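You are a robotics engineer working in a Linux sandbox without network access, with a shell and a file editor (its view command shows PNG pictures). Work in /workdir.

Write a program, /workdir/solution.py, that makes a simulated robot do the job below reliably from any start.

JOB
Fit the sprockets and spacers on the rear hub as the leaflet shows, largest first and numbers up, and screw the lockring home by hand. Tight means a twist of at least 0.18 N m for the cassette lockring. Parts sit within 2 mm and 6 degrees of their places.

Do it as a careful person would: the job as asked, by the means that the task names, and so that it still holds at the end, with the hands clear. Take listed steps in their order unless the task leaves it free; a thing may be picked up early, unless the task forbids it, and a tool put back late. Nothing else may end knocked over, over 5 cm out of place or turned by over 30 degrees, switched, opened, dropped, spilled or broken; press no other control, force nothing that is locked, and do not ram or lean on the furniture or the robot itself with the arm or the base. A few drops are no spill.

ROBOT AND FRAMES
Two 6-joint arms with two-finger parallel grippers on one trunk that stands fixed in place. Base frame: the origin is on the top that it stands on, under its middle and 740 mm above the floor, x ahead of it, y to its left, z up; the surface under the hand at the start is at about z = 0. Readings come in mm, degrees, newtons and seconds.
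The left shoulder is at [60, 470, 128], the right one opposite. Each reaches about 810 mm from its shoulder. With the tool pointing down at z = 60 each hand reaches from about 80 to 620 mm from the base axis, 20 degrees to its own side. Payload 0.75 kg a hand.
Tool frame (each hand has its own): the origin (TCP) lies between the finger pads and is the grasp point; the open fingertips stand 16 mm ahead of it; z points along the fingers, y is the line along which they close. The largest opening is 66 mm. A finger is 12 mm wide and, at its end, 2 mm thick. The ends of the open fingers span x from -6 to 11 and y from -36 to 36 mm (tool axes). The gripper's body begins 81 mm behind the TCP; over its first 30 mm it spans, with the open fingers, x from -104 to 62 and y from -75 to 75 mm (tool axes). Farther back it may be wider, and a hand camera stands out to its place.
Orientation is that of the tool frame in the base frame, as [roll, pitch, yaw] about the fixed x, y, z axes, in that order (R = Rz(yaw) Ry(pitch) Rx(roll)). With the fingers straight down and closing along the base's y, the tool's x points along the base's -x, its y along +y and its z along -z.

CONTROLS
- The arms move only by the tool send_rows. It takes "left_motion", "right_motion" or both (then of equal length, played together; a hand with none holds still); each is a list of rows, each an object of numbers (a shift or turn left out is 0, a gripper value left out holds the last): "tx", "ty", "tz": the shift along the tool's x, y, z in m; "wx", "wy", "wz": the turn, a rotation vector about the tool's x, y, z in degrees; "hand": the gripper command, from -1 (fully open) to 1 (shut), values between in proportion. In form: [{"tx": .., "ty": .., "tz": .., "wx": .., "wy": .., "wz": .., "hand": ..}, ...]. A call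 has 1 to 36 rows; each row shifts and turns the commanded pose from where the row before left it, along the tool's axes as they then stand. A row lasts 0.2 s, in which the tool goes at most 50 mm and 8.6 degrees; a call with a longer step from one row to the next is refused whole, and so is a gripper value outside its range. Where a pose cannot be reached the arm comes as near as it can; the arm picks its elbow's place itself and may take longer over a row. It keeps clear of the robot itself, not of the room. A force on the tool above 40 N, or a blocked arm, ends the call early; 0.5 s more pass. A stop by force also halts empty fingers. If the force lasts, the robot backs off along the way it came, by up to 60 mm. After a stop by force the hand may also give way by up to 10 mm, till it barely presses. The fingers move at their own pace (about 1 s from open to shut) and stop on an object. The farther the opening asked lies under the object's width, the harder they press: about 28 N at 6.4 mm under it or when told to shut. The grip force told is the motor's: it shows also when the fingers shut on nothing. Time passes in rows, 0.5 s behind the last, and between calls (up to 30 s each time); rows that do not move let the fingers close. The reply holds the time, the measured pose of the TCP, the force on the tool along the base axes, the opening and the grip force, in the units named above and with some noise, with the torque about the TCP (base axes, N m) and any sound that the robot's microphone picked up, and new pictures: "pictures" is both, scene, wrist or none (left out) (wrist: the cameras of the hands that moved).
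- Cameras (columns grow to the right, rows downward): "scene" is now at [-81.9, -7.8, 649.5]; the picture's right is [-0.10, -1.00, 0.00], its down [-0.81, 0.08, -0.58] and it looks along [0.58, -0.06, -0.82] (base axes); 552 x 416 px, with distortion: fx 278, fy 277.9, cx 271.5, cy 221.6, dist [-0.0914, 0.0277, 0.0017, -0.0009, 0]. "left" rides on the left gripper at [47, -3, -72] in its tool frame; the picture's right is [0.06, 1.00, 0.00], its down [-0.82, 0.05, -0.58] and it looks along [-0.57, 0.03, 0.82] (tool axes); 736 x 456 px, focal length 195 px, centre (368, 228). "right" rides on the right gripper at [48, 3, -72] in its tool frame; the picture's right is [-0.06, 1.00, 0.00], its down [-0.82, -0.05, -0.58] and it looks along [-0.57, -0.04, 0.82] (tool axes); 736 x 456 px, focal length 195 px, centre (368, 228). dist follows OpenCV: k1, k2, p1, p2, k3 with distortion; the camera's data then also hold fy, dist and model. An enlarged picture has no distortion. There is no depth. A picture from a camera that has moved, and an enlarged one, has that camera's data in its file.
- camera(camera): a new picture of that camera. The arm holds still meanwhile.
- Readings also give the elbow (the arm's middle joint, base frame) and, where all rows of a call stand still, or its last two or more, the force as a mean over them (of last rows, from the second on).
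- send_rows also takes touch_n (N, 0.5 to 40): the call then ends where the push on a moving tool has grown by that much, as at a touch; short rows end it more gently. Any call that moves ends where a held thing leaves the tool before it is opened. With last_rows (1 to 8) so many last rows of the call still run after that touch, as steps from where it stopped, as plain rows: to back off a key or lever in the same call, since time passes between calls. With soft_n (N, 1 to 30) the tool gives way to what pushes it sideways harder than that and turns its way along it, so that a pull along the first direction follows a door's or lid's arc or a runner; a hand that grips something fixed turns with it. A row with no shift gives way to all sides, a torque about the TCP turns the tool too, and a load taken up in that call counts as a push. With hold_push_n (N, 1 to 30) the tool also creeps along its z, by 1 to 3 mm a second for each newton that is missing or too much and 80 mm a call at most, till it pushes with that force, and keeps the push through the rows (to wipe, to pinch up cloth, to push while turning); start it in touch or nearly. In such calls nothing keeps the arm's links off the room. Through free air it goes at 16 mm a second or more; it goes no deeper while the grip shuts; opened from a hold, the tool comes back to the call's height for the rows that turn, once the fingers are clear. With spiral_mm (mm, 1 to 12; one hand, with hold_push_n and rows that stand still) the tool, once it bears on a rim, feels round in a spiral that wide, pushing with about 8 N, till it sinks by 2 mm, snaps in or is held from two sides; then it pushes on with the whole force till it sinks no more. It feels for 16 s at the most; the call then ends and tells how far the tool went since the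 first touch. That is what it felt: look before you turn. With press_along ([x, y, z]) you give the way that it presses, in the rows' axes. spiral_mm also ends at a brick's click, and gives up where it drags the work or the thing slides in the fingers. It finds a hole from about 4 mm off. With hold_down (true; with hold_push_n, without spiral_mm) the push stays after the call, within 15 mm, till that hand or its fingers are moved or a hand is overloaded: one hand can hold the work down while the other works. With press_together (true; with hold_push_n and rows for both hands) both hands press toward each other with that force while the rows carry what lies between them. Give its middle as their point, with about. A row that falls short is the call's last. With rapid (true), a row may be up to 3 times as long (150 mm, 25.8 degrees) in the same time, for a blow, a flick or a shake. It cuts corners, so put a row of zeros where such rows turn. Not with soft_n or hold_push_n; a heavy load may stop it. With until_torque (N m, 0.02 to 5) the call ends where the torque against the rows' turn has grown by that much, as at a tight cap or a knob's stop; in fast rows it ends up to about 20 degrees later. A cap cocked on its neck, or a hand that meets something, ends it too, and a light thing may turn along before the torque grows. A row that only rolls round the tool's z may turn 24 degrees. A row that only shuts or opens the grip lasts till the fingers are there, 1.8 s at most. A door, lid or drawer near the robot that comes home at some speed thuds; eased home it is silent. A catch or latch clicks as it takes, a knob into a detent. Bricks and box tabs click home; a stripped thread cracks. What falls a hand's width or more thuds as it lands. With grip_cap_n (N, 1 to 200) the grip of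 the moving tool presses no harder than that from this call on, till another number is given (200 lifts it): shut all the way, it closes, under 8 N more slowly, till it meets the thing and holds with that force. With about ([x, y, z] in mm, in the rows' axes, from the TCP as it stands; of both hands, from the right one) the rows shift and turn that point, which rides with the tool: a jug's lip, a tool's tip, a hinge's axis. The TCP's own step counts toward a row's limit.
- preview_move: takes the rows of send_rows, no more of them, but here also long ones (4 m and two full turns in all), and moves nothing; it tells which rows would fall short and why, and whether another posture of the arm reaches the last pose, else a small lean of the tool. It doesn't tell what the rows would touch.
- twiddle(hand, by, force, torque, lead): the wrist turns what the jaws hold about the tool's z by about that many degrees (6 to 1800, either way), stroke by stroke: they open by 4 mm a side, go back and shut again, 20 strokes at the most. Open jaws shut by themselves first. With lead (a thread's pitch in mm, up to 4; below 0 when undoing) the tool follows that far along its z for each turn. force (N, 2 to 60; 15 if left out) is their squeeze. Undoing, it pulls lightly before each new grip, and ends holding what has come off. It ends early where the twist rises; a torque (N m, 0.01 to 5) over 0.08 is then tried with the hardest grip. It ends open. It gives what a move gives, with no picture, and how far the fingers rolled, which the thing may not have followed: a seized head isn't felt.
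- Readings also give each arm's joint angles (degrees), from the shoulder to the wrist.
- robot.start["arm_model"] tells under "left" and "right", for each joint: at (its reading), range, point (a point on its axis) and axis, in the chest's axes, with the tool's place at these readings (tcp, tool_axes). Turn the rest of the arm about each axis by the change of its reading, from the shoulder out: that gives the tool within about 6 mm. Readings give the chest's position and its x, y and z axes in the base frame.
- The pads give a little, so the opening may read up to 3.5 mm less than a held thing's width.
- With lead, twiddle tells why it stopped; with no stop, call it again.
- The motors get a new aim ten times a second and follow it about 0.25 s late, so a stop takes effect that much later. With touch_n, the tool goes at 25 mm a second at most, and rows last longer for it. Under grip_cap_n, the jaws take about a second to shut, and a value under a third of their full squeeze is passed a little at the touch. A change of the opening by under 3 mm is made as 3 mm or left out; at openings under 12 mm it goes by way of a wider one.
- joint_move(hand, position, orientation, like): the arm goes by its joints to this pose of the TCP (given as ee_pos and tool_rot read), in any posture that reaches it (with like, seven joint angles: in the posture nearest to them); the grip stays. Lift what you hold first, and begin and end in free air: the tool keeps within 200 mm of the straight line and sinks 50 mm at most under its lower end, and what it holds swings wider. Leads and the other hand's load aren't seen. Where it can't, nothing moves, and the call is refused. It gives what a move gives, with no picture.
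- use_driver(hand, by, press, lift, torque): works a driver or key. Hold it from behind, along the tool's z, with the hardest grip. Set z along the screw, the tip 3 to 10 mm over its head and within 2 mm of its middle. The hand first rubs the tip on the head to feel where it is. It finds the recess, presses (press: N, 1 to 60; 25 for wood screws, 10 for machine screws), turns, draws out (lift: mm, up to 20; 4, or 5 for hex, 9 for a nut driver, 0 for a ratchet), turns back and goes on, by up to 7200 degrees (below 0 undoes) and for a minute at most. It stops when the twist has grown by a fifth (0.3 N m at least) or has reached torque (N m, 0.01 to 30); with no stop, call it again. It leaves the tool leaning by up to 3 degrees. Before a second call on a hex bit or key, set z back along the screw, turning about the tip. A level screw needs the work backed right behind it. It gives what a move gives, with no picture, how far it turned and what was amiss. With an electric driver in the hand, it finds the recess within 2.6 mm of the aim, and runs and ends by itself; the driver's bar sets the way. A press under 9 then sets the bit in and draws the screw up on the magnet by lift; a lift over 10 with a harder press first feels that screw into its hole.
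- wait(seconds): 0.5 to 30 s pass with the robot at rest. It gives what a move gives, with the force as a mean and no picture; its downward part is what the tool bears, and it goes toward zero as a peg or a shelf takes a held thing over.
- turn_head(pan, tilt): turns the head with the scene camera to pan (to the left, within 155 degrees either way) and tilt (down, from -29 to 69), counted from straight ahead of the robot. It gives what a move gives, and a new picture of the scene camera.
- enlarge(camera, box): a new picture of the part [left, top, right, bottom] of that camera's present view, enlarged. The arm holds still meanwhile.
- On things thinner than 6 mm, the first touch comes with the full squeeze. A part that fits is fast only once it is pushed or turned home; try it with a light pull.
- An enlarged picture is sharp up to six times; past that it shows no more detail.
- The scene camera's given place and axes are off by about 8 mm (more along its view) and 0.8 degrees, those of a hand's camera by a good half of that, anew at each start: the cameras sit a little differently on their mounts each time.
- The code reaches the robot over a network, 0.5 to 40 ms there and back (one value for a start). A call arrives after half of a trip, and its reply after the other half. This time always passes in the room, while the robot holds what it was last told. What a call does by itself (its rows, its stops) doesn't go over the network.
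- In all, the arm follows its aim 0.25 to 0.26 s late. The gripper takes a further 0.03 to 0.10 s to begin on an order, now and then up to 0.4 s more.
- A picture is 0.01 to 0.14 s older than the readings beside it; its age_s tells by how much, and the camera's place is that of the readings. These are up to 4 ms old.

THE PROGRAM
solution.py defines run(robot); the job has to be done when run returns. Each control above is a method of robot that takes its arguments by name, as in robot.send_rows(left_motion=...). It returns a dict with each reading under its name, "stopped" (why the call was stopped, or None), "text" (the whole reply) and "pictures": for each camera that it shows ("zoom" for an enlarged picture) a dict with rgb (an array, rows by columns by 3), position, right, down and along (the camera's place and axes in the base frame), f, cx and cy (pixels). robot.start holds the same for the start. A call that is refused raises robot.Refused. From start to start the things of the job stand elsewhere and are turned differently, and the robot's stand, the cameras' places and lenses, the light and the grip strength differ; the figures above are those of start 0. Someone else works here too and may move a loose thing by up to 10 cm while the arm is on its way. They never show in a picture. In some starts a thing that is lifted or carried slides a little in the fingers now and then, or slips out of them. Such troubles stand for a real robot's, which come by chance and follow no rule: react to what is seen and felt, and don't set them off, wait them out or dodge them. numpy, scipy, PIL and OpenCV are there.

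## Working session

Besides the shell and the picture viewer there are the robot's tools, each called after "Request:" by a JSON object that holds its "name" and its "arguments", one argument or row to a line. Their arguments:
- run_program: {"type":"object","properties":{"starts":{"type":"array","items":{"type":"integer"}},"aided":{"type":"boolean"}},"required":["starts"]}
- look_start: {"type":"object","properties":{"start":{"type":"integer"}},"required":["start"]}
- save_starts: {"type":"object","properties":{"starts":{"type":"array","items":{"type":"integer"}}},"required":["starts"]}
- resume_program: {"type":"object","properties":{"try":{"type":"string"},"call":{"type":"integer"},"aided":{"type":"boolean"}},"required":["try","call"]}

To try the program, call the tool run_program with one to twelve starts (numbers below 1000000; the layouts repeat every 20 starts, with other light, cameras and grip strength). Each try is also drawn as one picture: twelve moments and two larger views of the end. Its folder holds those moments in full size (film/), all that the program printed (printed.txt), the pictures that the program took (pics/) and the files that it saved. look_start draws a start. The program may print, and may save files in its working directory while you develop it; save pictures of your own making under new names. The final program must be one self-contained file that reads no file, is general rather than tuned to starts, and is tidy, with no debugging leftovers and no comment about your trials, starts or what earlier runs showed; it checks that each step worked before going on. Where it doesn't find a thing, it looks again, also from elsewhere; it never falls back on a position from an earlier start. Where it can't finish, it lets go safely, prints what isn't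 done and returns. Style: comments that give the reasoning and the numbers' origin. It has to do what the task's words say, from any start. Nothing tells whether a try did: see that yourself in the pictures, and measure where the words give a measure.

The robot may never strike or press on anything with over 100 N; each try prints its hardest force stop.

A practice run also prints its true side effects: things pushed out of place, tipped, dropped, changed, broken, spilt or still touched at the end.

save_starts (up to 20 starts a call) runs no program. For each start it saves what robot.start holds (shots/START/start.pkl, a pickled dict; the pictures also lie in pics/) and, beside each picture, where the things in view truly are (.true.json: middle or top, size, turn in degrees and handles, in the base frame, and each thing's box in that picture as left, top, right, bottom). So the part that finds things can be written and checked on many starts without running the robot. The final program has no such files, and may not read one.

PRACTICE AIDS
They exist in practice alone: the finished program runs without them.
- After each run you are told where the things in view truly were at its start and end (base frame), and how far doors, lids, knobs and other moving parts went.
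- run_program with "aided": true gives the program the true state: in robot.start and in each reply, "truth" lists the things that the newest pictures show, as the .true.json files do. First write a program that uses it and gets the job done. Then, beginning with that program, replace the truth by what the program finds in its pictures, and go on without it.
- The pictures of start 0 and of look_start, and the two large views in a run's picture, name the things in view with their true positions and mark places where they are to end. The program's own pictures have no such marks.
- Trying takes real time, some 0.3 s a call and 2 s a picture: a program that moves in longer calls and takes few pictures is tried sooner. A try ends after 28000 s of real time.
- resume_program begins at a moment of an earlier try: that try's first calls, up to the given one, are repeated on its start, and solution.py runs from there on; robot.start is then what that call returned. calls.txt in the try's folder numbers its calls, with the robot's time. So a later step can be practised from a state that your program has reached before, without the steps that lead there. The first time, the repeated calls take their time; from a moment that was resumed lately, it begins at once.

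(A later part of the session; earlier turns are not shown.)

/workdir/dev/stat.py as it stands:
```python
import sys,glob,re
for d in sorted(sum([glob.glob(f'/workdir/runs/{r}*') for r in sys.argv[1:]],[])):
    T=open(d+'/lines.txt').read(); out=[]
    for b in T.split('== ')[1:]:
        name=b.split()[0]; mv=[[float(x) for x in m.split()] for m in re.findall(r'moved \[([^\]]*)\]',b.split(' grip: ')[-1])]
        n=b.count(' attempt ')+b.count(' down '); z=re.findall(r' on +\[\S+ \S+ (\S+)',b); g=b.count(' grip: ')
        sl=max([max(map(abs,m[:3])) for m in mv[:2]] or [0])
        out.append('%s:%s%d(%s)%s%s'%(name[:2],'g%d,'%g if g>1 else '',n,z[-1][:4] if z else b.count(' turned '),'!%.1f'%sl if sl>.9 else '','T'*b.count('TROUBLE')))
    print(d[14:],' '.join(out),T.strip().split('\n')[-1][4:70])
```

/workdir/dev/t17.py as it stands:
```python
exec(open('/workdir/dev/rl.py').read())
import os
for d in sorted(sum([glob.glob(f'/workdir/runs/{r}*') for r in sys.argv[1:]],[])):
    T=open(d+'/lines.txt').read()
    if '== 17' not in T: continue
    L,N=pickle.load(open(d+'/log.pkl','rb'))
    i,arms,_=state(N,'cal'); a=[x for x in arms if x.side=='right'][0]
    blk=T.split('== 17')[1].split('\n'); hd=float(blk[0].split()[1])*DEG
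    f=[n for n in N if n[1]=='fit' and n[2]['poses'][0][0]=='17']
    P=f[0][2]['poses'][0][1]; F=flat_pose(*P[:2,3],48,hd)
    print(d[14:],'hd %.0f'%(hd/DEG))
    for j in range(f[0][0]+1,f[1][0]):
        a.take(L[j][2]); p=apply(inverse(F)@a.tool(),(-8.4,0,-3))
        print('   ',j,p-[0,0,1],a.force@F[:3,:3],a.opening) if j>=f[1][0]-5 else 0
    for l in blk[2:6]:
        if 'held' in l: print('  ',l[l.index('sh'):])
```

Request:
{"name": "run_program", "arguments": {
  "starts": [20,23,27,31,35,26,30,21],
  "aided": true
}}

```text
start 20: the program ran to its end; ended at 742 s after 428 calls; force stops 0; side effects: none; picture: runs/033_start20/film.png
truly, at the start (base frame, mm): sprocket cluster middle [385.0, 195.0, 54.0], turned -90.0 degrees; spacer ring middle [260.0, 245.0, 50.0], turned -90.0 degrees; seventeen-tooth sprocket middle [400.0, -195.0, 49.0], turned -90.0 degrees; spacer ring middle [260.0, 177.0, 50.0], turned -90.0 degrees; fifteen-tooth sprocket middle [275.0, -95.0, 49.0], turned -90.0 degrees; spacer ring middle [260.0, 109.0, 50.0], turned -90.0 degrees; thirteen-tooth sprocket middle [395.0, -90.0, 49.0], turned -90.0 degrees; collared sprocket middle [275.0, -190.0, 51.0], turned -90.0 degrees; cassette lockring middle [258.0, 20.0, 37.0], turned -90.0 degrees; rear hub middle [370.0, 20.0, 92.0], turned -90.0 degrees; cassette work board middle [340.0, 20.0, 26.0], turned -90.0 degrees; cassette leaflet middle [609.0, 77.0, 133.0], turned -84.0 degrees
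truly, at the end (base frame, mm): sprocket cluster middle [370.0, 21.0, 128.0], turned -91.0 degrees; spacer ring middle [370.0, 21.0, 145.0], turned -106.0 degrees; seventeen-tooth sprocket middle [370.0, 21.0, 138.0], turned -91.0 degrees; spacer ring middle [370.0, 21.0, 140.0], turned -106.0 degrees; fifteen-tooth sprocket middle [370.0, 21.0, 143.0], turned -91.0 degrees; spacer ring middle [371.0, 21.0, 135.0], turned -103.0 degrees; thirteen-tooth sprocket middle [371.0, 21.0, 148.0], turned -92.0 degrees; collared sprocket middle [370.0, 21.0, 151.0], turned -91.0 degrees; cassette lockring middle [371.0, 21.0, 155.0], turned 34.0 degrees; rear hub middle [371.0, 21.0, 92.0], turned -91.0 degrees; cassette work board middle [340.0, 20.0, 26.0], turned -90.0 degrees; cassette leaflet middle [609.0, 77.0, 133.0], turned -84.0 degrees
428 DONE

start 23: the program ran to its end; ended at 162 s after 101 calls; force stops 0; side effects: none; picture: runs/033_start23/film.png
truly, at the start (base frame, mm): sprocket cluster middle [285.0, 195.0, 54.0], turned -90.0 degrees; spacer ring middle [160.0, 245.0, 50.0], turned -90.0 degrees; seventeen-tooth sprocket middle [300.0, -195.0, 49.0], turned -90.0 degrees; spacer ring middle [160.0, 177.0, 50.0], turned -90.0 degrees; fifteen-tooth sprocket middle [175.0, -95.0, 49.0], turned -90.0 degrees; spacer ring middle [160.0, 109.0, 50.0], turned -90.0 degrees; thirteen-tooth sprocket middle [295.0, -90.0, 49.0], turned -90.0 degrees; collared sprocket middle [175.0, -190.0, 51.0], turned -90.0 degrees; cassette lockring middle [158.0, 20.0, 37.0], turned -90.0 degrees; rear hub middle [270.0, 20.0, 92.0], turned -90.0 degrees; cassette leaflet middle [532.0, 59.0, 133.0], turned -91.0 degrees; cassette work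 board middle [240.0, 20.0, 26.0], turned -90.0 degrees
truly, at the end (base frame, mm): sprocket cluster middle [269.0, 21.0, 158.0], turned -90.0 degrees; spacer ring middle [160.0, 245.0, 50.0], turned -90.0 degrees; seventeen-tooth sprocket middle [300.0, -195.0, 49.0], turned -90.0 degrees; spacer ring middle [160.0, 177.0, 50.0], turned -90.0 degrees; fifteen-tooth sprocket middle [175.0, -95.0, 49.0], turned -90.0 degrees; spacer ring middle [160.0, 109.0, 50.0], turned -90.0 degrees; thirteen-tooth sprocket middle [295.0, -90.0, 49.0], turned -90.0 degrees; collared sprocket middle [175.0, -190.0, 51.0], turned -90.0 degrees; cassette lockring middle [158.0, 20.0, 37.0], turned -90.0 degrees; rear hub middle [270.0, 20.0, 92.0], turned -89.0 degrees; cassette work board middle [240.0, 20.0, 26.0], turned -90.0 degrees; cassette leaflet middle [532.0, 59.0, 133.0], turned -91.0 degrees; spares tin middle [560.0, -465.0, 28.0], turned -96.0 degrees
101 TROUBLE the left arm was stopped: stopped in row 12 (left hand): the held thing left the tool; the commanded pose is now the measured one

start 27: the program ran to its end; ended at 665 s after 377 calls; force stops 0; side effects: none; picture: runs/033_start27/film.png
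truly, at the start (base frame, mm): sprocket cluster middle [285.0, 195.0, 54.0], turned -90.0 degrees; spacer ring middle [160.0, 245.0, 50.0], turned -90.0 degrees; seventeen-tooth sprocket middle [300.0, -195.0, 49.0], turned -90.0 degrees; spacer ring middle [160.0, 177.0, 50.0], turned -90.0 degrees; fifteen-tooth sprocket middle [175.0, -95.0, 49.0], turned -90.0 degrees; spacer ring middle [160.0, 109.0, 50.0], turned -90.0 degrees; thirteen-tooth sprocket middle [295.0, -90.0, 49.0], turned -90.0 degrees; collared sprocket middle [175.0, -190.0, 51.0], turned -90.0 degrees; cassette lockring middle [158.0, 20.0, 37.0], turned -90.0 degrees; rear hub middle [270.0, 20.0, 92.0], turned -90.0 degrees; cassette work board middle [240.0, 20.0, 26.0], turned -90.0 degrees; cassette leaflet middle [531.0, -77.0, 133.0], turned -95.0 degrees
truly, at the end (base frame, mm): sprocket cluster middle [271.0, 21.0, 128.0], turned -90.0 degrees; spacer ring middle [271.0, 21.0, 145.0], turned -112.0 degrees; seventeen-tooth sprocket middle [271.0, 21.0, 138.0], turned -91.0 degrees; spacer ring middle [271.0, 21.0, 140.0], turned -112.0 degrees; fifteen-tooth sprocket middle [271.0, 21.0, 143.0], turned -91.0 degrees; spacer ring middle [271.0, 21.0, 135.0], turned -112.0 degrees; thirteen-tooth sprocket middle [271.0, 21.0, 148.0], turned -92.0 degrees; collared sprocket middle [271.0, 21.0, 151.0], turned -92.0 degrees; cassette lockring middle [271.0, 21.0, 155.0], turned 52.0 degrees; rear hub middle [271.0, 21.0, 92.0], turned -90.0 degrees; cassette work board middle [240.0, 20.0, 26.0], turned -90.0 degrees; cassette leaflet middle [531.0, -77.0, 133.0], turned -95.0 degrees; spares tin middle [560.0, -465.0, 28.0], turned -96.0 degrees; abrasives box middle [560.0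, 505.0, 35.0], turned -86.0 degrees
377 DONE

start 31: the program ran to its end; ended at 167 s after 96 calls; force stops 0; side effects: cs is still touched; picture: runs/033_start31/film.png
truly, at the start (base frame, mm): sprocket cluster middle [285.0, 245.0, 54.0], turned -90.0 degrees; spacer ring middle [160.0, 295.0, 50.0], turned -90.0 degrees; seventeen-tooth sprocket middle [300.0, -145.0, 49.0], turned -90.0 degrees; spacer ring middle [160.0, 227.0, 50.0], turned -90.0 degrees; fifteen-tooth sprocket middle [175.0, -45.0, 49.0], turned -90.0 degrees; spacer ring middle [160.0, 159.0, 50.0], turned -90.0 degrees; thirteen-tooth sprocket middle [295.0, -40.0, 49.0], turned -90.0 degrees; collared sprocket middle [175.0, -140.0, 51.0], turned -90.0 degrees; cassette lockring middle [158.0, 70.0, 37.0], turned -90.0 degrees; rear hub middle [270.0, 70.0, 92.0], turned -90.0 degrees; cassette work board middle [240.0, 70.0, 26.0], turned -90.0 degrees; cassette leaflet middle [535.0, 35.0, 133.0], turned -85.0 degrees; spares tin middle [560.0, -415.0, 28.0], turned -96.0 degrees
truly, at the end (base frame, mm): sprocket cluster middle [270.0, 69.0, 128.0], turned -90.0 degrees; spacer ring middle [160.0, 295.0, 50.0], turned -90.0 degrees; seventeen-tooth sprocket middle [305.0, -120.0, 51.0], turned -121.0 degrees; spacer ring middle [160.0, 227.0, 50.0], turned -90.0 degrees; fifteen-tooth sprocket middle [175.0, -45.0, 49.0], turned -90.0 degrees; spacer ring middle [270.0, 70.0, 135.0], turned -107.0 degrees; thirteen-tooth sprocket middle [295.0, -40.0, 49.0], turned -90.0 degrees; collared sprocket middle [175.0, -140.0, 51.0], turned -90.0 degrees; cassette lockring middle [158.0, 70.0, 37.0], turned -90.0 degrees; rear hub middle [270.0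, 70.0, 92.0], turned -90.0 degrees; cassette work board middle [240.0, 70.0, 26.0], turned -90.0 degrees; cassette leaflet middle [535.0, 35.0, 133.0], turned -85.0 degrees; spares tin middle [560.0, -415.0, 28.0], turned -96.0 degrees
 96 TROUBLE the 17 is not seen in the fingers

start 35: the program ran to its end; ended at 316 s after 187 calls; force stops 0; side effects: none; picture: runs/033_start35/film.png
truly, at the start (base frame, mm): sprocket cluster middle [385.0, 195.0, 54.0], turned -90.0 degrees; spacer ring middle [260.0, 245.0, 50.0], turned -90.0 degrees; seventeen-tooth sprocket middle [400.0, -195.0, 49.0], turned -90.0 degrees; spacer ring middle [260.0, 177.0, 50.0], turned -90.0 degrees; fifteen-tooth sprocket middle [275.0, -95.0, 49.0], turned -90.0 degrees; spacer ring middle [260.0, 109.0, 50.0], turned -90.0 degrees; thirteen-tooth sprocket middle [395.0, -90.0, 49.0], turned -90.0 degrees; collared sprocket middle [275.0, -190.0, 51.0], turned -90.0 degrees; cassette lockring middle [258.0, 20.0, 37.0], turned -90.0 degrees; rear hub middle [370.0, 20.0, 92.0], turned -90.0 degrees; cassette work board middle [340.0, 20.0, 26.0], turned -90.0 degrees; cassette leaflet middle [658.0, -58.0, 133.0], turned -92.0 degrees
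truly, at the end (base frame, mm): sprocket cluster middle [370.0, 21.0, 128.0], turned -90.0 degrees; spacer ring middle [322.0, 115.0, 32.0], turned -94.0 degrees; seventeen-tooth sprocket middle [370.0, 21.0, 138.0], turned -90.0 degrees; spacer ring middle [370.0, 21.0, 140.0], turned -101.0 degrees; fifteen-tooth sprocket middle [370.0, 21.0, 143.0], turned -90.0 degrees; spacer ring middle [370.0, 21.0, 135.0], turned -101.0 degrees; thirteen-tooth sprocket middle [395.0, -90.0, 49.0], turned -90.0 degrees; collared sprocket middle [275.0, -190.0, 51.0], turned -90.0 degrees; cassette lockring middle [258.0, 20.0, 37.0], turned -90.0 degrees; rear hub middle [370.0, 21.0, 92.0], turned -90.0 degrees; cassette work board middle [340.0, 20.0, 26.0], turned -90.0 degrees; cassette leaflet middle [658.0, -58.0, 133.0], turned -92.0 degrees
187 TROUBLE the left arm was stopped: stopped in row 10 (left hand): the held thing left the tool; the commanded pose is now the measured one

start 26: the program ran to its end; ended at 168 s after 95 calls; force stops 0; side effects: none; picture: runs/033_start26/film.png
truly, at the start (base frame, mm): sprocket cluster middle [385.0, 245.0, 54.0], turned -90.0 degrees; spacer ring middle [260.0, 295.0, 50.0], turned -90.0 degrees; seventeen-tooth sprocket middle [400.0, -145.0, 49.0], turned -90.0 degrees; spacer ring middle [260.0, 227.0, 50.0], turned -90.0 degrees; fifteen-tooth sprocket middle [275.0, -45.0, 49.0], turned -90.0 degrees; spacer ring middle [260.0, 159.0, 50.0], turned -90.0 degrees; thirteen-tooth sprocket middle [395.0, -40.0, 49.0], turned -90.0 degrees; collared sprocket middle [275.0, -140.0, 51.0], turned -90.0 degrees; cassette lockring middle [258.0, 70.0, 37.0], turned -90.0 degrees; rear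 hub middle [370.0, 70.0, 92.0], turned -90.0 degrees; cassette work board middle [340.0, 70.0, 26.0], turned -90.0 degrees; cassette leaflet middle [639.0, 178.0, 133.0], turned -91.0 degrees
truly, at the end (base frame, mm): sprocket cluster middle [371.0, 70.0, 128.0], turned -90.0 degrees; spacer ring middle [260.0, 295.0, 50.0], turned -90.0 degrees; seventeen-tooth sprocket middle [381.0, -152.0, 47.0], turned -94.0 degrees; spacer ring middle [260.0, 227.0, 50.0], turned -90.0 degrees; fifteen-tooth sprocket middle [275.0, -45.0, 49.0], turned -90.0 degrees; spacer ring middle [371.0, 70.0, 135.0], turned -101.0 degrees; thirteen-tooth sprocket middle [395.0, -40.0, 49.0], turned -90.0 degrees; collared sprocket middle [275.0, -140.0, 51.0], turned -90.0 degrees; cassette lockring middle [258.0, 70.0, 37.0], turned -90.0 degrees; rear hub middle [370.0, 70.0, 92.0], turned -90.0 degrees; cassette work board middle [340.0, 70.0, 26.0], turned -90.0 degrees; spares tin middle [660.0, -415.0, 28.0], turned -96.0 degrees; cassette leaflet middle [639.0, 178.0, 133.0], turned -91.0 degrees
 95 TROUBLE the right arm was stopped: stopped in row 4 (right hand): the held thing left the tool; the commanded pose is now the measured one

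start 30: the program ran to its end; ended at 162 s after 90 calls; force stops 0; side effects: none; picture: runs/033_start30/film.png
truly, at the start (base frame, mm): sprocket cluster middle [285.0, 195.0, 54.0], turned -90.0 degrees; spacer ring middle [160.0, 245.0, 50.0], turned -90.0 degrees; seventeen-tooth sprocket middle [300.0, -195.0, 49.0], turned -90.0 degrees; spacer ring middle [160.0, 177.0, 50.0], turned -90.0 degrees; fifteen-tooth sprocket middle [175.0, -95.0, 49.0], turned -90.0 degrees; spacer ring middle [160.0, 109.0, 50.0], turned -90.0 degrees; thirteen-tooth sprocket middle [295.0, -90.0, 49.0], turned -90.0 degrees; collared sprocket middle [175.0, -190.0, 51.0], turned -90.0 degrees; cassette lockring middle [158.0, 20.0, 37.0], turned -90.0 degrees; rear hub middle [270.0, 20.0, 92.0], turned -90.0 degrees; cassette work board middle [240.0, 20.0, 26.0], turned -90.0 degrees; cassette leaflet middle [530.0, -65.0, 133.0], turned -80.0 degrees
truly, at the end (base frame, mm): sprocket cluster middle [270.0, 20.0, 128.0], turned -90.0 degrees; spacer ring middle [160.0, 245.0, 50.0], turned -90.0 degrees; seventeen-tooth sprocket middle [252.0, -233.0, 31.0], turned -144.0 degrees; spacer ring middle [160.0, 177.0, 50.0], turned -90.0 degrees; fifteen-tooth sprocket middle [175.0, -95.0, 49.0], turned -90.0 degrees; spacer ring middle [270.0, 20.0, 135.0], turned -111.0 degrees; thirteen-tooth sprocket middle [295.0, -90.0, 49.0], turned -90.0 degrees; collared sprocket middle [175.0, -190.0, 51.0], turned -90.0 degrees; cassette lockring middle [158.0, 20.0, 37.0], turned -90.0 degrees; rear hub middle [270.0, 20.0, 92.0], turned -90.0 degrees; cassette work board middle [240.0, 20.0, 26.0], turned -90.0 degrees; cassette leaflet middle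 [530.0, -65.0, 133.0], turned -80.0 degrees; spares tin middle [560.0, -465.0, 28.0], turned -96.0 degrees; abrasives box middle [560.0, 505.0, 35.0], turned -86.0 degrees
 90 TROUBLE the right arm was stopped: stopped in row 6 (right hand): the held thing left the tool; the commanded pose is now the measured one

start 21: the program ran to its end; ended at 634 s after 369 calls; force stops 0; side effects: none; picture: runs/033_start21/film.png
truly, at the start (base frame, mm): sprocket cluster middle [335.0, 245.0, 54.0], turned -90.0 degrees; spacer ring middle [210.0, 295.0, 50.0], turned -90.0 degrees; seventeen-tooth sprocket middle [350.0, -145.0, 49.0], turned -90.0 degrees; spacer ring middle [210.0, 227.0, 50.0], turned -90.0 degrees; fifteen-tooth sprocket middle [225.0, -45.0, 49.0], turned -90.0 degrees; spacer ring middle [210.0, 159.0, 50.0], turned -90.0 degrees; thirteen-tooth sprocket middle [345.0, -40.0, 49.0], turned -90.0 degrees; collared sprocket middle [225.0, -140.0, 51.0], turned -90.0 degrees; cassette lockring middle [208.0, 70.0, 37.0], turned -90.0 degrees; rear hub middle [320.0, 70.0, 92.0], turned -90.0 degrees; cassette work board middle [290.0, 70.0, 26.0], turned -90.0 degrees; cassette leaflet middle [582.0, 89.0, 133.0], turned -87.0 degrees
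truly, at the end (base frame, mm): sprocket cluster middle [320.0, 71.0, 128.0], turned -91.0 degrees; spacer ring middle [320.0, 70.0, 145.0], turned -107.0 degrees; seventeen-tooth sprocket middle [320.0, 70.0, 138.0], turned -91.0 degrees; spacer ring middle [320.0, 70.0, 140.0], turned -103.0 degrees; fifteen-tooth sprocket middle [320.0, 71.0, 143.0], turned -92.0 degrees; spacer ring middle [320.0, 70.0, 135.0], turned -104.0 degrees; thirteen-tooth sprocket middle [320.0, 71.0, 148.0], turned -92.0 degrees; collared sprocket middle [320.0, 71.0, 151.0], turned -92.0 degrees; cassette lockring middle [320.0, 70.0, 155.0], turned 53.0 degrees; rear hub middle [320.0, 70.0, 92.0], turned -91.0 degrees; cassette work board middle [290.0, 70.0, 26.0], turned -90.0 degrees; cassette leaflet middle [582.0, 89.0, 133.0], turned -87.0 degrees; spares tin middle [610.0, -415.0, 28.0], turned -96.0 degrees
369 DONE
```

```bash
cd /workdir; python3 dev/stat.py 033; python3 dev/t17.py 033; for r in 31 26 30 35; do echo $r; tail -5 runs/033_start$r/lines.txt | cut -c1-150; done
```

```text
033_start20 cl:1(-5.4) sp:1(-9.1) 17:1(-4.9) sp:1(-9.7) 15:1(-4.9) sp:1(-5.8) 13:2(-3.3) 11:4(-2.9) lo:1(11)!1.0 DONE
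033_start21 cl:1(-4.1) sp:1(-8.2) 17:1(-2.2) sp:1(-7.5) 15:1(-4.6) sp:1(-5.0) 13:1(-4.3) 11:g2,1(-2.8) lo:1(9)!2.0 DONE
033_start23 cl:g4,1(0)TT TROUBLE the left arm was stopped: stopped in row 12 (left hand): t
033_start26 cl:1(-3.1)!2.9 sp:1(-11.)!1.4 17:0(0)T TROUBLE the right arm was stopped: stopped in row 4 (right hand): 
033_start27 cl:2(-4.1) sp:1(-6.6) 17:2(-4.3) sp:1(-7.9) 15:1(-7.7) sp:1(-5.9) 13:1(-2.8) 11:2(-1.8) lo:1(9)!1.8 DONE
033_start30 cl:1(-7.8) sp:1(-9.1) 17:0(0)T TROUBLE the right arm was stopped: stopped in row 6 (right hand): 
033_start31 cl:1(-4.6) sp:1(-6.1) 17:0(0)!3.2T TROUBLE the 17 is not seen in the fingers
033_start35 cl:1(-4.3) sp:1(-5.9) 17:1(-4.8) sp:1(-5.7) 15:2(-5.7) sp:0(0)TT TROUBLE the left arm was stopped: stopped in row 10 (left hand): t
033_start20 hd 22
    95 [12.59 -0.97 19.73] [-3.81 -1.7   1.5 ] 65.9
    96 [11.88  0.35 19.45] [-1.3  -0.55 -2.  ] 65.9
    97 [11.72 -0.29  0.22] [1.45 0.38 3.  ] 65.9
    98 [5.77 0.51 0.35] [ 6.32  1.22 -2.2 ] 65.9
    99 [5.64 0.46 0.81] [7.86 0.49 0.5 ] 64.8
   sh 0.92 moved [-1.62  0.03  1.67  0.65 -2.02 -0.18] 64.8
   sh 0.93 moved [ 0.08 -0.09 -0.12  0.14 -0.04 -0.06] 64.8
033_start21 hd 28
    90 [11.2  -0.98 -2.07] [ 2.41  1.55 -1.2 ] 66.0
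    91 [11.63 -0.49  2.02] [ 1.69  1.26 -4.6 ] 66.0
    92 [13.19  0.02  2.85] [-0.45  0.01  2.6 ] 66.0
    93 [ 5.11  0.21 -0.83] [ 6.48  3.24 -2.2 ] 66.0
    94 [ 4.86  0.11 -0.6 ] [6.22 1.9  0.4 ] 64.7
   sh 0.93 moved [-1.58 -0.6   0.65  0.05  0.14 -0.58] 64.7
   sh 0.88 moved [-0.09 -0.08 -0.29  0.19  0.22 -0.1 ] 64.7
033_start26 hd 23
    89 [14.49  1.77  2.18] [0.62 0.17 3.1 ] 65.9
    90 [11.1  -0.05 -1.63] [ 5.16  2.7  -1.  ] 65.9
    91 [10.9  -0.5  -0.94] [ 2.66  1.15 -3.4 ] 65.9
    92 [5.28 0.46 0.8 ] [ 5.98  3.33 -2.3 ] 65.9
    93 [6.16 0.28 1.84] [ 9.95  2.19 -0.1 ] 63.1
   sh 0.83 moved [-1.45 -0.32  1.29  0.31  0.29 -0.06] 63.1
31
 81  SEATED   [30.38 -0.38 134.41 | -0.7 -0.5 0.0] sh 0.99 134
 83 == 17 headings 31 31 preferred 31
 86  located  [60.47 -214.35 48.08 | -0.2 0.5 0.1] sh 0.98
 96  held     [63.52 -211.13 48.95 | -1.5 -3.2 -6.3] sh 0.16 moved [ 3.06  3.22  0.95 -1.49 -3.22 -6.4 ] 0.0
 96 TROUBLE the 17 is not seen in the fingers
26
 82 == 17 headings 23 23 preferred 23
 85  located  [60.37 -214.80 48.86 | -0.1 0.2 -0.0] sh 0.97
 94  held     [58.92 -215.11 49.29 | 0.3 0.3 -0.1] sh 0.83 moved [-1.45 -0.32  1.29  0.31  0.29 -0.06] 63.1
 94    grip: lifted 1.3 tilt 0.4 depth -0.5 [ 2.58 -0.59 -0.43]
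 95 TROUBLE the right arm was stopped: stopped in row 4 (right hand): the held thing left the tool; the commanded pose is now the measured one
30
 81 == 17 headings 22 22 preferred 30
 84  located  [60.05 -214.95 49.10 | 0.0 0.0 0.0] sh 0.96
 89  held     [58.45 -215.71 49.07 | -0.0 -0.2 0.0] sh 0.86 moved [-1.6  -0.75  1.07 -0.04 -0.15 -0.  ] 64.0
 89    grip: lifted 1.1 tilt 0.2 depth -1.2 [ 1.26  0.01 -1.88]
 90 TROUBLE the right arm was stopped: stopped in row 6 (right hand): the held thing left the tool; the commanded pose is now the measured one
35
183  held     [-79.42 224.29 47.93 | -1.0 0.8 -0.1] sh 0.82 moved [ 0.14 -0.64 -0.07 -1.04  0.78 -0.05] 40.3
183    grip: lifted -0.1 tilt 1.3 depth -0.3 [ 0.34  0.68 -0.12]
186  held     [-80.71 224.69 177.96 | -0.7 -0.9 0.1] sh 0.77 moved [-0.1  -0.13  0.41  1.11 -1.45  0.01] 40.3
187 TROUBLE the left arm was stopped: stopped in row 10 (left hand): the held thing left the tool; the commanded pose is now the measured one
187 TROUBLE the left arm was stopped: stopped in row 10 (left hand): the held thing left the tool; the commanded pose is now the measured oneTraceback (most recent call last):
  File "/workdir/dev/t17.py", line 16, in <module>
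    if 'held' in l: print('  ',l[l.index('sh'):])
                                 ~~~~~~~^^^^^^
ValueError: substring not found
```

```bash
cd /workdir; sed -n '/== cluster/,$p' runs/033_start23/lines.txt | cut -c1-130 | grep -v ' hub ' | head -90
```

```text
 32 == cluster headings -27 -27 preferred -27
 35  located  [45.14 175.11 48.75 | -0.1 -0.3 0.0] sh 0.79
 43  held     [44.53 175.15 50.75 | -6.7 -0.3 1.0] sh 0.74 moved [-0.61  0.04  2.75 -6.65 -0.28  1.01] 28.0
 43    grip: lifted 2.8 tilt 6.7 depth 4.3 [-0.66 -0.04  1.52]
 48  located  [44.63 176.22 48.87 | -0.1 -0.3 1.1] sh 0.79
 57  held     [44.59 175.71 49.93 | -3.4 -0.3 1.0] sh 0.74 moved [-0.06 -0.51  1.93 -3.38 -0.28 -0.09] 27.6
 57    grip: lifted 1.9 tilt 3.4 depth 2.0 [0.44 0.43 0.08]
 62  located  [44.45 175.70 48.86 | -0.1 -0.3 0.7] sh 0.79
 71  held     [44.57 176.31 50.07 | -3.4 -0.3 1.3] sh 0.72 moved [ 0.12  0.61  2.07 -3.36 -0.26  0.63] 27.6
 71    grip: lifted 2.1 tilt 3.4 depth 2.0 [-0.35 -0.52 -0.15]
 76  located  [44.30 176.23 49.32 | -0.1 -0.3 1.7] sh 0.80
 85  held     [44.47 176.01 49.48 | -1.0 -0.4 2.5] sh 0.71 moved [ 0.16 -0.22  1.48 -1.03 -0.35  0.86] 27.2
 85    grip: lifted 1.5 tilt 1.1 depth 0.1 [ 0.75  0.26 -1.34]
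 88  held     [39.96 178.33 173.14 | -0.5 0.3 2.3] sh 0.74 moved [-0.07  0.11 -0.05 -0.04 -0.08  0.12] 27.2
 89   attempt 0
 91  held     [29.47 0.93 164.36 | -2.9 -6.4 -0.2] sh 0.75 moved [ 0.13  0.08  0.01  0.09 -0.01 -0.06] 27.2
 92   press  [-0.21 0.46 -0.65 | -0.0 -7.9 0.0] [ 2.79 -1.72 10.1 ] 0.0
 93   press  [0.70 0.21 -0.91 | 0.1 -7.3 -0.3] [-13.49   9.06   2.7 ] -0.5
 94   press  [-0.10 0.13 -1.31 | -0.0 -0.3 -0.7] [-10.76   9.44   2.  ] -0.5
 95   press  [-0.00 0.10 -1.37 | -0.1 -0.5 -0.7] [ 0.94 -0.08  6.5 ] -0.2
 96  held     [28.66 -0.50 152.77 | -4.2 -5.9 -1.1] sh 0.74 moved [-0.24 -0.49  1.14 -3.88 -5.56 -0.39] 27.2
 97   press  [-1.29 -0.11 -0.21 | -0.3 -0.8 -1.2] [-6.12  4.51  1.4 ] -0.1
 98  held     [28.51 -0.26 152.71 | -4.2 -5.9 -1.1] sh 0.75 moved [ 0.85 -0.63 -0.09 -3.58 -5.44  0.11] 27.2
100  held     [27.61 0.30 152.73 | -3.5 -5.9 -0.0] sh 0.75 moved [ 0.4  -0.35 -0.89 -0.08 -0.54  1.36] 27.2
101 TROUBLE the left arm was stopped: stopped in row 12 (left hand): the held thing left the tool; the commanded pose is now the m
101 TROUBLE the left arm was stopped: stopped in row 12 (left hand): the held thing left the tool; the commanded pose is now the m
```

```bash
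cd /workdir; sed -i "s/if 'held' in l:/if ' held  ' in l:/" dev/t17.py; python3 dev/t17.py 033 | tail -32; grep -h ' RES ' runs/032*/lines.txt | awk '$11>3'; grep -B7 -A2 STUCK runs/032_start7/lines.txt | cut -c1-120 | head -24
```

```text
    92 [5.28 0.46 0.8 ] [ 5.98  3.33 -2.3 ] 65.9
    93 [6.16 0.28 1.84] [ 9.95  2.19 -0.1 ] 63.1
   sh 0.83 moved [-1.45 -0.32  1.29  0.31  0.29 -0.06] 63.1
033_start27 hd 21
    97 [12.09  1.31  0.51] [0.01 0.85 2.5 ] 66.0
    98 [10.53 -0.07 -0.44] [ 0.7   0.16 -0.4 ] 66.0
    99 [12.26  0.03  0.13] [1.95 2.57 1.  ] 66.0
    100 [6.51 0.31 1.38] [ 5.02  1.93 -3.1 ] 66.0
    101 [ 6.07 -0.09  1.86] [7.57 4.38 0.8 ] 64.0
   sh 0.87 moved [-1.26 -0.28  1.15 -0.53 -0.33 -0.3 ] 64.0
   sh 0.84 moved [-0.25 -0.19  0.08  0.24 -0.08  0.05] 64.0
033_start30 hd 22
    85 [12.01 -0.07 19.04] [1.12 1.7  1.3 ] 66.0
    86 [11.61 -0.66  0.95] [1.73 0.27 2.5 ] 66.0
    87 [5.44 0.36 2.19] [ 5.4   3.75 -1.8 ] 66.0
    88 [4.61 0.23 2.6 ] [7.87 4.8  0.  ] 64.0
   sh 0.86 moved [-1.6  -0.75  1.07 -0.04 -0.15 -0.  ] 64.0
033_start31 hd 31
    91 [10.47 -0.51 -2.11] [-0.63 -0.09  2.2 ] 65.9
    92 [10.25 -1.12 -1.53] [-1.05 -0.77 -2.  ] 65.9
    93 [12.07  0.34 -0.21] [ 1.94  0.7  -2.5 ] 65.9
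    94 [ 6.03 -0.64  2.53] [ 5.87  3.36 -2.1 ] 65.9
    95 [ 7.43 -1.77  8.83] [2.47 0.62 2.  ] 0.0
   sh 0.16 moved [ 3.06  3.22  0.95 -1.49 -3.22 -6.4 ] 0.0
033_start35 hd 15
    91 [10.98  0.38 19.55] [-3.81 -3.02  0.4 ] 65.9
    92 [12.95 -0.28  0.81] [-0.58  0.16  2.1 ] 65.9
    93 [12.07  0.11 -0.15] [-0.99 -0.98  1.  ] 65.9
    94 [5.65 0.27 1.07] [ 6.27  3.29 -2.  ] 65.9
    95 [5.28 0.07 1.47] [ 4.71  1.74 -0.5 ] 64.2
   sh 0.89 moved [-1.   -0.38  0.86  0.13 -0.39 -0.71] 64.2
   sh 0.87 moved [-0.04 -0.05 -0.44  0.36 -0.19  0.02] 64.2
122 RES 13 9 3.2 -5.0 0.0 0.0 0.2 -0.6 4.9
129 RES 13 9 3.2 -2.5 0.0 0.0 -1.3 -4.6 3.7
257 RES cluster 7 3.2 -5.0 0.0 0.0 0.1 -3.0 4.7
334 RES cluster 9 3.2 -2.5 0.0 0.0 0.5 0.4 4.1
 79 RES 13 9 2.0 -5.0 1.5 0.0 -3.8 -3.9 3.3
114 RES 13 9 3.2 -2.5 0.0 1.0 0.5 0.8 4.2
135 RES 13 9 3.2 -2.5 0.0 1.0 -4.3 -4.8 4.6
170 RES 13 9 0.8 -5.0 0.0 0.0 -3.6 -2.9 3.5
223 RES cluster 7 0.8 -5.0 0.0 1.0 -1.4 -3.7 4.0
230 RES cluster 9 2.0 -5.0 0.0 0.0 -1.8 -1.7 4.1
321 RES cluster 9 2.0 -5.0 0.0 1.0 0.2 -1.3 4.2
335 RES cluster 7 3.2 -5.0 0.0 0.0 -0.0 -2.5 3.8
342 RES cluster 9 2.0 -5.0 1.5 1.0 -2.5 -2.0 3.1
 48 RES 13 9 3.2 -2.5 0.0 1.0 0.2 0.2 3.3
 62 RES 13 9 3.2 -5.0 0.0 1.0 0.2 0.3 8.4
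 83 RES 13 9 3.2 -2.5 0.0 1.0 -2.9 -3.8 3.6
162 RES 13 9 0.8 -5.0 0.0 1.0 -0.8 -0.1 4.5
183 RES 13 7 3.2 -2.5 1.5 1.0 -5.0 -4.8 3.1
223 RES cluster 5 0.8 -2.5 0.0 0.0 0.4 -0.2 5.5
302 RES cluster 9 3.2 -5.0 1.5 1.0 -0.3 -0.2 5.1
114  held     [26.08 -0.39 163.06 | 3.9 -5.8 -0.2] sh 0.87 moved [-0.01 -0.01  0.04 -0.09  0.08  0.  ] 53.7
114  hub      [30.36 0.68 152.99 | -0.0 0.0 -0.0] sh 0.63
115   slide  [0.91 0.79 -4.33 | -0.2 -6.9 -0.2] [-11.96  -9.31   1.1 ]
116   level  [0.54 0.41 -6.91 | -0.3 0.2 0.0] [-3.21 -0.26 -3.8 ]
117   push   [0.09 0.13 -7.34 | -0.1 0.0 0.0] [ 0.88  0.28 -0.7 ]
118  held     [29.94 1.01 145.52 | -1.1 1.7 0.1] sh 0.65 moved [-0.07 -0.03  0.05 -1.13  1.75  0.02] 53.7
118 RES 13 7 3.2 -2.5 0.0 0.0 -6.9 -7.5 2.1
119 STUCK
120  held     [30.18 2.18 155.85 | -1.1 1.9 0.2] sh 0.83 moved [ 0.01  0.01  0.01 -0.02  0.07  0.01] 53.7
121 -- 13 9 0.8 -5.0 1.5 1.0
--
261  held     [27.00 1.12 164.05 | -4.2 -7.9 -0.1] sh 0.70 moved [ 0.06  0.02  0.18  0.1   0.06 -0.  ] 26.8
261  hub      [30.79 -0.09 153.00 | -0.0 0.0 0.0] sh 0.28
262   slide  [-1.05 0.32 0.06 | -0.3 -9.1 -0.5] [-9.25  6.69 -2.3 ]
263   level  [1.03 -0.00 -0.91 | -0.2 -0.1 -0.3] [-8.74  5.6  -4.6 ]
264   push   [0.16 0.50 -6.67 | -0.1 -0.2 -0.0] [ 5.75 -4.2   0.6 ]
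265  held     [30.73 0.74 146.48 | -0.5 -0.4 0.2] sh 0.69 moved [ 0.03 -0.1   0.04 -0.33 -0.35  0.23] 26.8
265 RES cluster 9 3.2 -2.5 0.0 1.0 -0.9 -6.5 0.6
266 STUCK
267  held     [30.37 1.31 155.70 | -0.5 -0.9 0.4] sh 0.71 moved [ 0.13 -0.15 -0.27 -0.16 -0.66  0.2 ] 26.8
268 -- cluster 9 2.0 -2.5 0.0 1.0
```

```bash
cd /workdir; for x in 7 8 9 10 11; do echo "--x$x"; grep -n "for .* in \[\|for .* in (\|TRIALS\|trials\|lean" dev/x$x.py | cut -c1-230 | head -6; done; for r in runs/01[4-9]* runs/02[0-4]*; do echo "$r $(wc -l < $r/printed.txt)"; done | tr '\n' ' '
```

```text
--x7
65:        for a in (L, R): a.board = board; park(a, False)
66:        for a in (R, L): calibrate(a); park(a)
67:    for a in (L, R): a.take(robot.wait(seconds=0.5))
--x8
66:    for lean, depth, dd in ((14, 14, 5), (14, 9, 7), (25, 11, 6), (14, 5, 9)):
67:        print('TEST', lean, depth)
69:        part.lean = lean * DEG; part.pad = (px, pz)
76:        a.through([pose(F[:3, :3] @ [-s, 0, 0]) @ T for s in (0.7, 1.4)]); show('back'); seen()
--x9
66:    for depth, dd in ((14, 5), (6, 9)):
67:      for off in (-4, -8, -12, -16, -20, -24, -28):
70:        part.lean = 12 * DEG; part.pad = (px, pz)
--x10
65:    for lean, depth, dd in ((33, 18, 0), (33, 22, -2), (33, 25, -3)):
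66:      for off in (0, -5, -10):
69:        part.lean = lean * DEG; part.pad = (px, pz)
--x11
61:        for a in (L, R): a.board = board; park(a, False)
67:    def G(p, up=0, lean=0): return pose(np.array(p) + UP * up, hand_axes(heading, lean * DEG, False)) @ pose((0, 0, -16))
83:    a.through([G((30, 0, 163), z) for z in (2, 0, -2, -4, -6)]); show('down')
runs/014_start4 98 runs/015_start4 48 runs/016_start4 45 runs/017_start0 19 runs/017_start4 26 runs/018_start0 50 runs/018_start4 24 runs/019_start0 36 runs/020_start0 19 runs/021_start0 14 runs/022_start0 9 runs/023_start0 111 runs/024_start0 47 
```

```bash
cd /workdir; sed -n 55,90p dev/x8.py | cut -c1-200; for r in 017_start4 018_start0 019_start0 020_start0 021_start0; do echo "## $r"; cut -c1-170 runs/$r/printed.txt | tail -36; done
```

```text
    return flat_pose(*g.pose[:2, 3], HUB_TOP) if g.share > .4 else hub
def experiment(robot):
    (L, R), k = robot.restore(); a = R
    a.take(robot.wait(seconds=0.5))
    part = parts()[2]; part.pose = flat_pose(60.4, -215.2, RIB_TOP)
    heading = azimuth(a, HUB_PLACE) - 33 * DEG; F = flat_pose(60.4, -215.2, 48, heading)
    def show(tag): print('  %-7s' % tag, apply(inverse(F) @ a.tool(), [(px, 0, pz), (8.3, 0, 16), (-1.7, 0, 16)]).ravel(), a.force, a.opening, a.reply['right_gripper_force'])
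    def seen():
        v = a.look_at(part.pose[:3, 3], 45); f = best_fit(v, part.shape, part.pose, spread(3, 6), scattered(part.pose, spread(2, 3), 1000) @ part.pose)
        robot.note('fit', cam=v.camera, poses=[('17', f.pose)]); print('     disc', fmt(inverse(F) @ f.pose @ flat_pose(0, 0, 0, heading)), '%.2f' % f.share)
    first = True
    for lean, depth, dd in ((14, 14, 5), (14, 9, 7), (25, 11, 6), (14, 5, 9)):
        print('TEST', lean, depth)
        pz = 16 - depth; px = 8.3 + depth * 0.2
        part.lean = lean * DEG; part.pad = (px, pz)
        def G(d, z=1): part.hold = np.array([-d, 0, z]); return part.grip_pose(heading)
        if first: a.go(a.swing(a.posture(G(19, 140)))); first = False
        a.move(G(19, 30)); settle(a, G(19, depth + 10), .7, 3); settle(a, G(19), 1, 1.5, 10, 2); show('down')
        a.through([G(d) for d in np.linspace(18, dd, 8)]); show('pressed'); seen()
        a.grip(0); show('shut'); seen()
        T = a.tool()
        a.through([pose(F[:3, :3] @ [-s, 0, 0]) @ T for s in (0.7, 1.4)]); show('back'); seen()
        a.take(robot.wait(seconds=2)); show('waited')
        a.grip(66); a.through([G(d) for d in np.linspace(12, 19, 4)]); a.move(G(19, 30), 10)
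## 017_start4
right calibrated [2.27 1.74 2.15 2.18 2.78 2.11 3.49]
left calibrated [1.14 0.63 0.49 0.95 1.38 1.03 1.65]
== cluster
 located [45.18 174.93 48.35 | -0.0 0.1 -0.0] 332 0.85
 gripped  [45.01 175.38 48.75 | -1.5 0.1 -1.1] share 0.87 open 27.5 moved [-0.5   0.39  0.78 -1.43 -0.02 -1.03]
 lifted   [41.63 178.03 172.79 | -1.4 0.5 -1.2] share 0.83 open 27.5 moved [-0.02 -0.03 -0.07 -0.06  0.05  0.  ]
 hover    [28.37 0.23 162.02 | -3.6 -8.3 -0.1] share 0.85 open 27.5 moved [-0.02  0.02 -0.02  0.03 -0.1  -0.02]
  hover  [-1.55 -0.78 7.93 | 0.0 -9.2 -0.3] [ 2.  -6.5 -0.6]
  down   [-1.51 0.33 -0.13 | -0.1 -9.5 0.3] [ 0.4 -0.1  5.7]
  slide  [-0.73 0.20 -0.39 | -0.1 -9.2 0.2] [-5.7 12.6  2.4]
  level  [0.24 0.40 -4.80 | -0.3 -0.2 0.6] [-1.9  7.5 -5.1]
  push   [0.61 -0.03 -5.64 | -0.4 -0.3 0.4] [ 1.1 -2.9  6.5]
 on       [30.70 -0.58 148.04 | -1.3 -0.6 0.2] share 0.86 open 27.5 moved [-0.06 -0.07  0.32 -0.68 -0.43 -0.26]
  hub [30.44 -0.53 153.00 | -0.0 0.0 -0.0] 0.81
 SEATED [30.31 -0.24 122.74 | -0.0 0.3 0.3] 120 0.84
Traceback (most recent call last):
  File "solution.py", line 825, in run
    try: experiment(r)
         ~~~~~~~~~~^^^
  File "solution.py", line 901, in experiment
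    hub = thread(robot, a, part, held, hub)
  File "solution.py", line 882, in thread
    if f.pose[2, 3] > part.seat + 2.5: raise Trouble('not seated')
                                       ^^^^^^^^^^^^^^^^^^^^^^^^^^^
<run_path>.Trouble: not seated

## 018_start0
 SEATED [29.70 -0.96 123.32 | -0.0 0.1 -0.2] 122 0.74
== spacer
 located [-79.87 90.11 47.80 | -0.0 0.1 0.0] 138 0.96
 gripped  [-79.83 89.93 48.00 | -1.6 1.0 -0.1] share 0.74 open 40.3 moved [ 0.09 -0.28  0.06 -1.56  1.04 -0.1 ]
 lifted   [-78.70 89.54 174.85 | -2.2 14.4 -2.1] share 0.76 open 40.3 moved [ 0.68  0.15 -0.17 -0.72 13.34 -1.56]
 hover    [27.59 0.32 164.61 | -2.1 -24.6 -0.4] share 0.72 open 40.3 moved [ -0.96  -0.07   0.42   0.43 -15.61  -0.91]
  hub [29.45 0.18 153.01 | 0.0 0.0 -0.0] 0.59
  hover  [-1.80 0.22 5.05 | 0.2 -8.8 -0.2] [-2.9  6.7 -0.8]
  down   [-1.74 -0.30 -1.55 | -0.0 -9.2 -0.2] [ 0.8 -0.7  4.2]
  slide  [-0.51 -0.05 -4.55 | 0.1 -9.0 -0.1] [-2.9  6.3 -0.4]
  level  [-0.28 -0.37 -6.20 | 0.2 0.2 -0.3] [-5.6  9.1 -2.6]
  push   [-0.35 -0.70 -8.40 | 0.1 0.2 -0.2] [ 2.  -3.8  2.7]
 on       [29.51 -0.47 144.04 | 0.0 -1.0 -0.3] share 0.58 open 40.3 moved [ 0.07 -0.01 -0.43 -0.06 -1.18 -0.01]
  hub [28.98 -0.31 153.01 | 0.0 0.0 0.1] 0.42
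 SEATED [29.44 -0.33 134.48 | -0.1 -0.7 0.0] 134 0.67
== 17
 located [60.42 -215.23 48.94 | 0.1 -0.3 -0.1] 221 0.98
 gripped  [61.92 -214.63 49.61 | -0.3 -0.5 1.3] share 0.97 open 60.8 moved [ 1.54  0.58  1.49 -0.31 -0.57  1.39]
Traceback (most recent call last):
  File "solution.py", line 825, in run
    try: experiment(r)
         ~~~~~~~~~~^^^
  File "solution.py", line 899, in experiment
    held = pick(robot, a, part, heading)
  File "solution.py", line 850, in pick
    a.move(raised(a.tool(), 25), 10)
    ~~~~~~^^^^^^^^^^^^^^^^^^^^^^^^^^
  File "solution.py", line 533, in move
    self.go(self.line(goal, speed), **options)
    ~~~~~~~^^^^^^^^^^^^^^^^^^^^^^^^^^^^^^^^^^^
  File "solution.py", line 529, in go
    lead = self.follow(path, **options)
  File "solution.py", line 500, in follow
    raise Trouble("the %s arm was stopped: %s" % (self.side, stopped))
<run_path>.Trouble: the right arm was stopped: stopped in row 4 (right hand): the held thing left the tool; the commanded pose is now the measured one

## 019_start0
TEST 14 14
  down    [-18.54   0.84   1.54 -17.89   0.88 -12.72 -27.6    0.84 -15.12] [0.8 0.9 2.6] 66.1 0.1
  pressed [ -6.91   0.69   0.69  -6.33   0.69 -13.58 -16.05   0.76 -15.94] [-6.  -4.2  2.4] 66.1 0.1
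     disc [1.09 0.66 0.86 | -0.0 -0.3 1.2] 0.93
  shut    [ -6.64   0.56   0.79  -6.06   0.56 -13.48 -15.77   0.63 -15.84] [-5.6 -4.8  3.6] 64.7 27.8
     disc [1.19 0.54 0.90 | -0.1 -0.4 1.1] 0.93
  back    [ -6.82   0.46   0.75  -6.19   0.46 -13.51 -15.9    0.55 -15.9 ] [5.9 4.1 1.9] 64.7 27.5
     disc [0.90 0.65 0.84 | 0.0 -0.3 1.0] 0.93
  waited  [ -7.13   0.51   0.65  -6.5    0.51 -13.61 -16.21   0.58 -16.01] [6.  4.8 1.3] 65.0 27.9
TEST 14 9
  down    [-19.3    0.7    0.36 -18.84   0.71  -8.81 -28.54   0.69 -11.25] [1.9 1.6 3. ] 66.1 0.1
  pressed [ -9.26   0.53  -0.81  -8.85   0.52  -9.98 -18.56   0.56 -12.38] [-4.3 -3.5  0.8] 66.1 0.1
     disc [1.18 0.79 0.62 | -0.0 -0.3 2.6] 0.94
  shut    [-10.15   0.47  -1.27  -9.81   0.48 -10.45 -19.54   0.54 -12.77] [-6.9 -5.1  2.4] 63.3 25.3
     disc [1.48 -0.02 1.34 | -1.2 -0.5 4.7] 0.93
  back    [-11.14   0.67  -1.44 -10.78   0.7  -10.62 -20.5    0.83 -12.96] [ 4.7  3.3 -0.4] 62.7 24.6
     disc [1.53 0.45 1.44 | -1.9 -0.8 5.5] 0.95
  waited  [-11.68   0.72  -1.55 -11.32   0.74 -10.72 -21.04   0.85 -13.06] [ 3.5  3.6 -0.7] 62.4 23.0
TEST 25 11
  down    [-18.16   1.39   1.47 -15.47   1.38  -9.42 -24.52   1.38 -13.67] [1.2 1.1 4.1] 66.1 0.1
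  pressed [ -6.87  -0.07  -0.62  -4.2   -0.06 -11.51 -13.26  -0.09 -15.75] [-5.4 -4.5 -0.2] 66.1 0.1
     disc [1.59 0.33 0.96 | -0.1 -0.4 6.1] 0.94
  shut    [ -7.56   0.08  -0.77  -4.99   0.09 -11.69 -14.09   0.06 -15.85] [-6.7 -3.9  2.3] 64.1 24.3
     disc [1.47 -0.14 1.45 | -1.2 -0.3 7.2] 0.95
  back    [ -9.25  -0.18  -0.75  -6.66  -0.17 -11.66 -15.75  -0.24 -15.83] [ 3.9  2.5 -0.4] 61.9 24.2
     disc [1.43 0.03 3.09 | -2.6 0.1 8.3] 0.97
  waited  [ -9.47  -0.19  -0.75  -6.89  -0.18 -11.66 -15.97  -0.24 -15.83] [ 2.7  0.9 -0.9] 61.9 24.1
TEST 14 5
  down    [-19.53   0.05   0.97 -19.31   0.06  -4.12 -29.03   0.07  -6.5 ] [0.8 0.1 3. ] 66.1 0.1
  pressed [-10.99   0.36  -0.63 -10.77   0.37  -5.73 -20.49   0.4   -8.1 ] [-6.1 -4.8 -0.2] 66.1 0.0
     disc [1.36 0.52 0.83 | -0.1 -0.3 9.4] 0.94
  shut    [-10.59   0.32  -0.72 -10.37   0.33  -5.81 -20.08   0.36  -8.2 ] [-2.8 -1.1  2.9] 64.7 24.6
     disc [1.38 0.50 0.82 | -0.1 -0.3 9.5] 0.95
  back    [-10.72   0.28  -0.69 -10.46   0.3   -5.78 -20.16   0.33  -8.24] [5.3 5.1 0.8] 64.7 25.3
     disc [1.37 0.55 0.77 | 0.1 -0.3 9.5] 0.95
  waited  [-11.09   0.2   -0.72 -10.84   0.22  -5.81 -20.53   0.24  -8.25] [3.1 2.2 0. ] 64.7 24.9
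## 020_start0
14 0 h 24.3 d 7.7 e -0.1 z -0.4 tilt 0.3 op 66.1 | shut 64.7 back 2.3 op 64.7 h 24.3 d 7.6 e -0.1 z -0.3 tilt 0.2 op 64.7 |
14 4 h 26.5 d 7.6 e 0.0 z -0.4 tilt 0.2 op 66.1 | shut 64.7 back 1.4 op 64.7 h 26.4 d 7.5 e -0.0 z -0.4 tilt 0.2 op 64.7 |
Traceback (most recent call last):
  File "solution.py", line 825, in run
    try: experiment(r)
         ~~~~~~~~~~^^^
  File "solution.py", line 901, in experiment
    settle(a, G(19), 1, 1.5, 10, 2)
    ~~~~~~^^^^^^^^^^^^^^^^^^^^^^^^^
  File "solution.py", line 745, in settle
    arm.move(goal, speed)
    ~~~~~~~~^^^^^^^^^^^^^
  File "solution.py", line 533, in move
    self.go(self.line(goal, speed), **options)
            ~~~~~~~~~^^^^^^^^^^^^^
  File "solution.py", line 514, in line
    raise Trouble("the %s arm cannot reach that far" % self.side)
<run_path>.Trouble: the right arm cannot reach that far

## 021_start0
14 -4 h 18.2 d 7.3 e -0.2 z -0.3 tilt 0.3 op 66.1 | shut 65.0 back 1.1 op 64.7 h 17.7 d 7.4 e -0.2 z -0.5 tilt 0.0 op 64.7 |
14 -8 h 6.7 d 8.9 e 0.2 z -0.5 tilt 0.3 op 66.1 | shut 63.8 back 1.0 op 63.6 h 4.2 d 9.2 e -0.1 z -0.9 tilt 0.7 op 63.6 |
14 -12 h 10.1 d 7.5 e 0.1 z -0.3 tilt 0.4 op 66.1 | shut 65.0 back 2.1 op 64.7 h 11.4 d 8.3 e -0.3 z -0.8 tilt 0.7 op 64.1 |
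14 -16 h -1.8 d 9.6 e 0.8 z -0.3 tilt 0.4 op 66.1 | shut 63.8 back 1.0 op 63.6 h -2.5 d 9.3 e -0.2 z -0.5 tilt 0.2 op 63.6 |
14 -20 h 3.8 d 8.5 e 0.4 z -0.2 tilt 0.4 op 66.1 | shut 64.4 back 1.4 op 63.8 h 4.5 d 8.9 e -0.3 z -0.8 tilt 0.9 op 63.6 |
14 -24 h -1.8 d 7.0 e -0.1 z -0.4 tilt 0.4 op 66.1 | shut 65.0 back 1.5 op 65.0 h -1.9 d 6.8 e -0.2 z -0.4 tilt 0.5 op 65.0 |
14 -28 h -4.2 d 8.1 e -0.3 z -0.2 tilt 0.4 op 66.1 | shut 63.8 back 1.3 op 63.3 h -6.9 d 9.5 e -0.1 z -1.0 tilt 0.9 op 63.3 |
6 -4 h 16.6 d 11.8 e -0.3 z -1.5 tilt 0.3 op 66.1 | shut 65.0 back 1.1 op 65.0 h 16.6 d 11.7 e -0.3 z -1.5 tilt 0.3 op 65.0 |
6 -8 h 11.7 d 11.9 e -0.2 z -1.4 tilt 0.4 op 66.1 | shut 63.8 back 1.1 op 62.7 h 13.1 d 14.6 e -0.2 z -1.7 tilt 0.3 op 62.2 |
6 -12 h 6.5 d 11.6 e -0.1 z -1.1 tilt 0.3 op 66.1 | shut 65.0 back 1.1 op 65.0 h 6.5 d 11.4 e -0.1 z -1.1 tilt 0.4 op 65.0 |
6 -16 h -0.1 d 11.8 e -0.2 z -0.9 tilt 0.3 op 66.1 | shut 64.7 back 1.4 op 63.3 h -0.4 d 13.7 e -0.2 z -1.3 tilt 0.5 op 63.0 |
6 -20 h -7.7 d 11.8 e -0.1 z 0.1 tilt 0.3 op 66.1 | shut 65.0 back 1.2 op 65.0 h -7.8 d 11.6 e -0.2 z 0.1 tilt 0.3 op 65.0 |
6 -24 h -12.8 d 12.3 e -0.2 z 1.3 tilt 0.4 op 66.1 | shut 64.7 back 3.7 op 61.3 h -13.5 d 16.3 e -0.2 z 0.9 tilt 0.5 op 61.0 |
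6 -28 h -18.7 d 11.9 e -0.1 z -1.3 tilt 0.4 op 66.1 | shut 64.4 back 11.7 op 46.2 h -23.5 d 25.5 e -0.5 z -3.4 tilt 5.2 op 46.2 |
```

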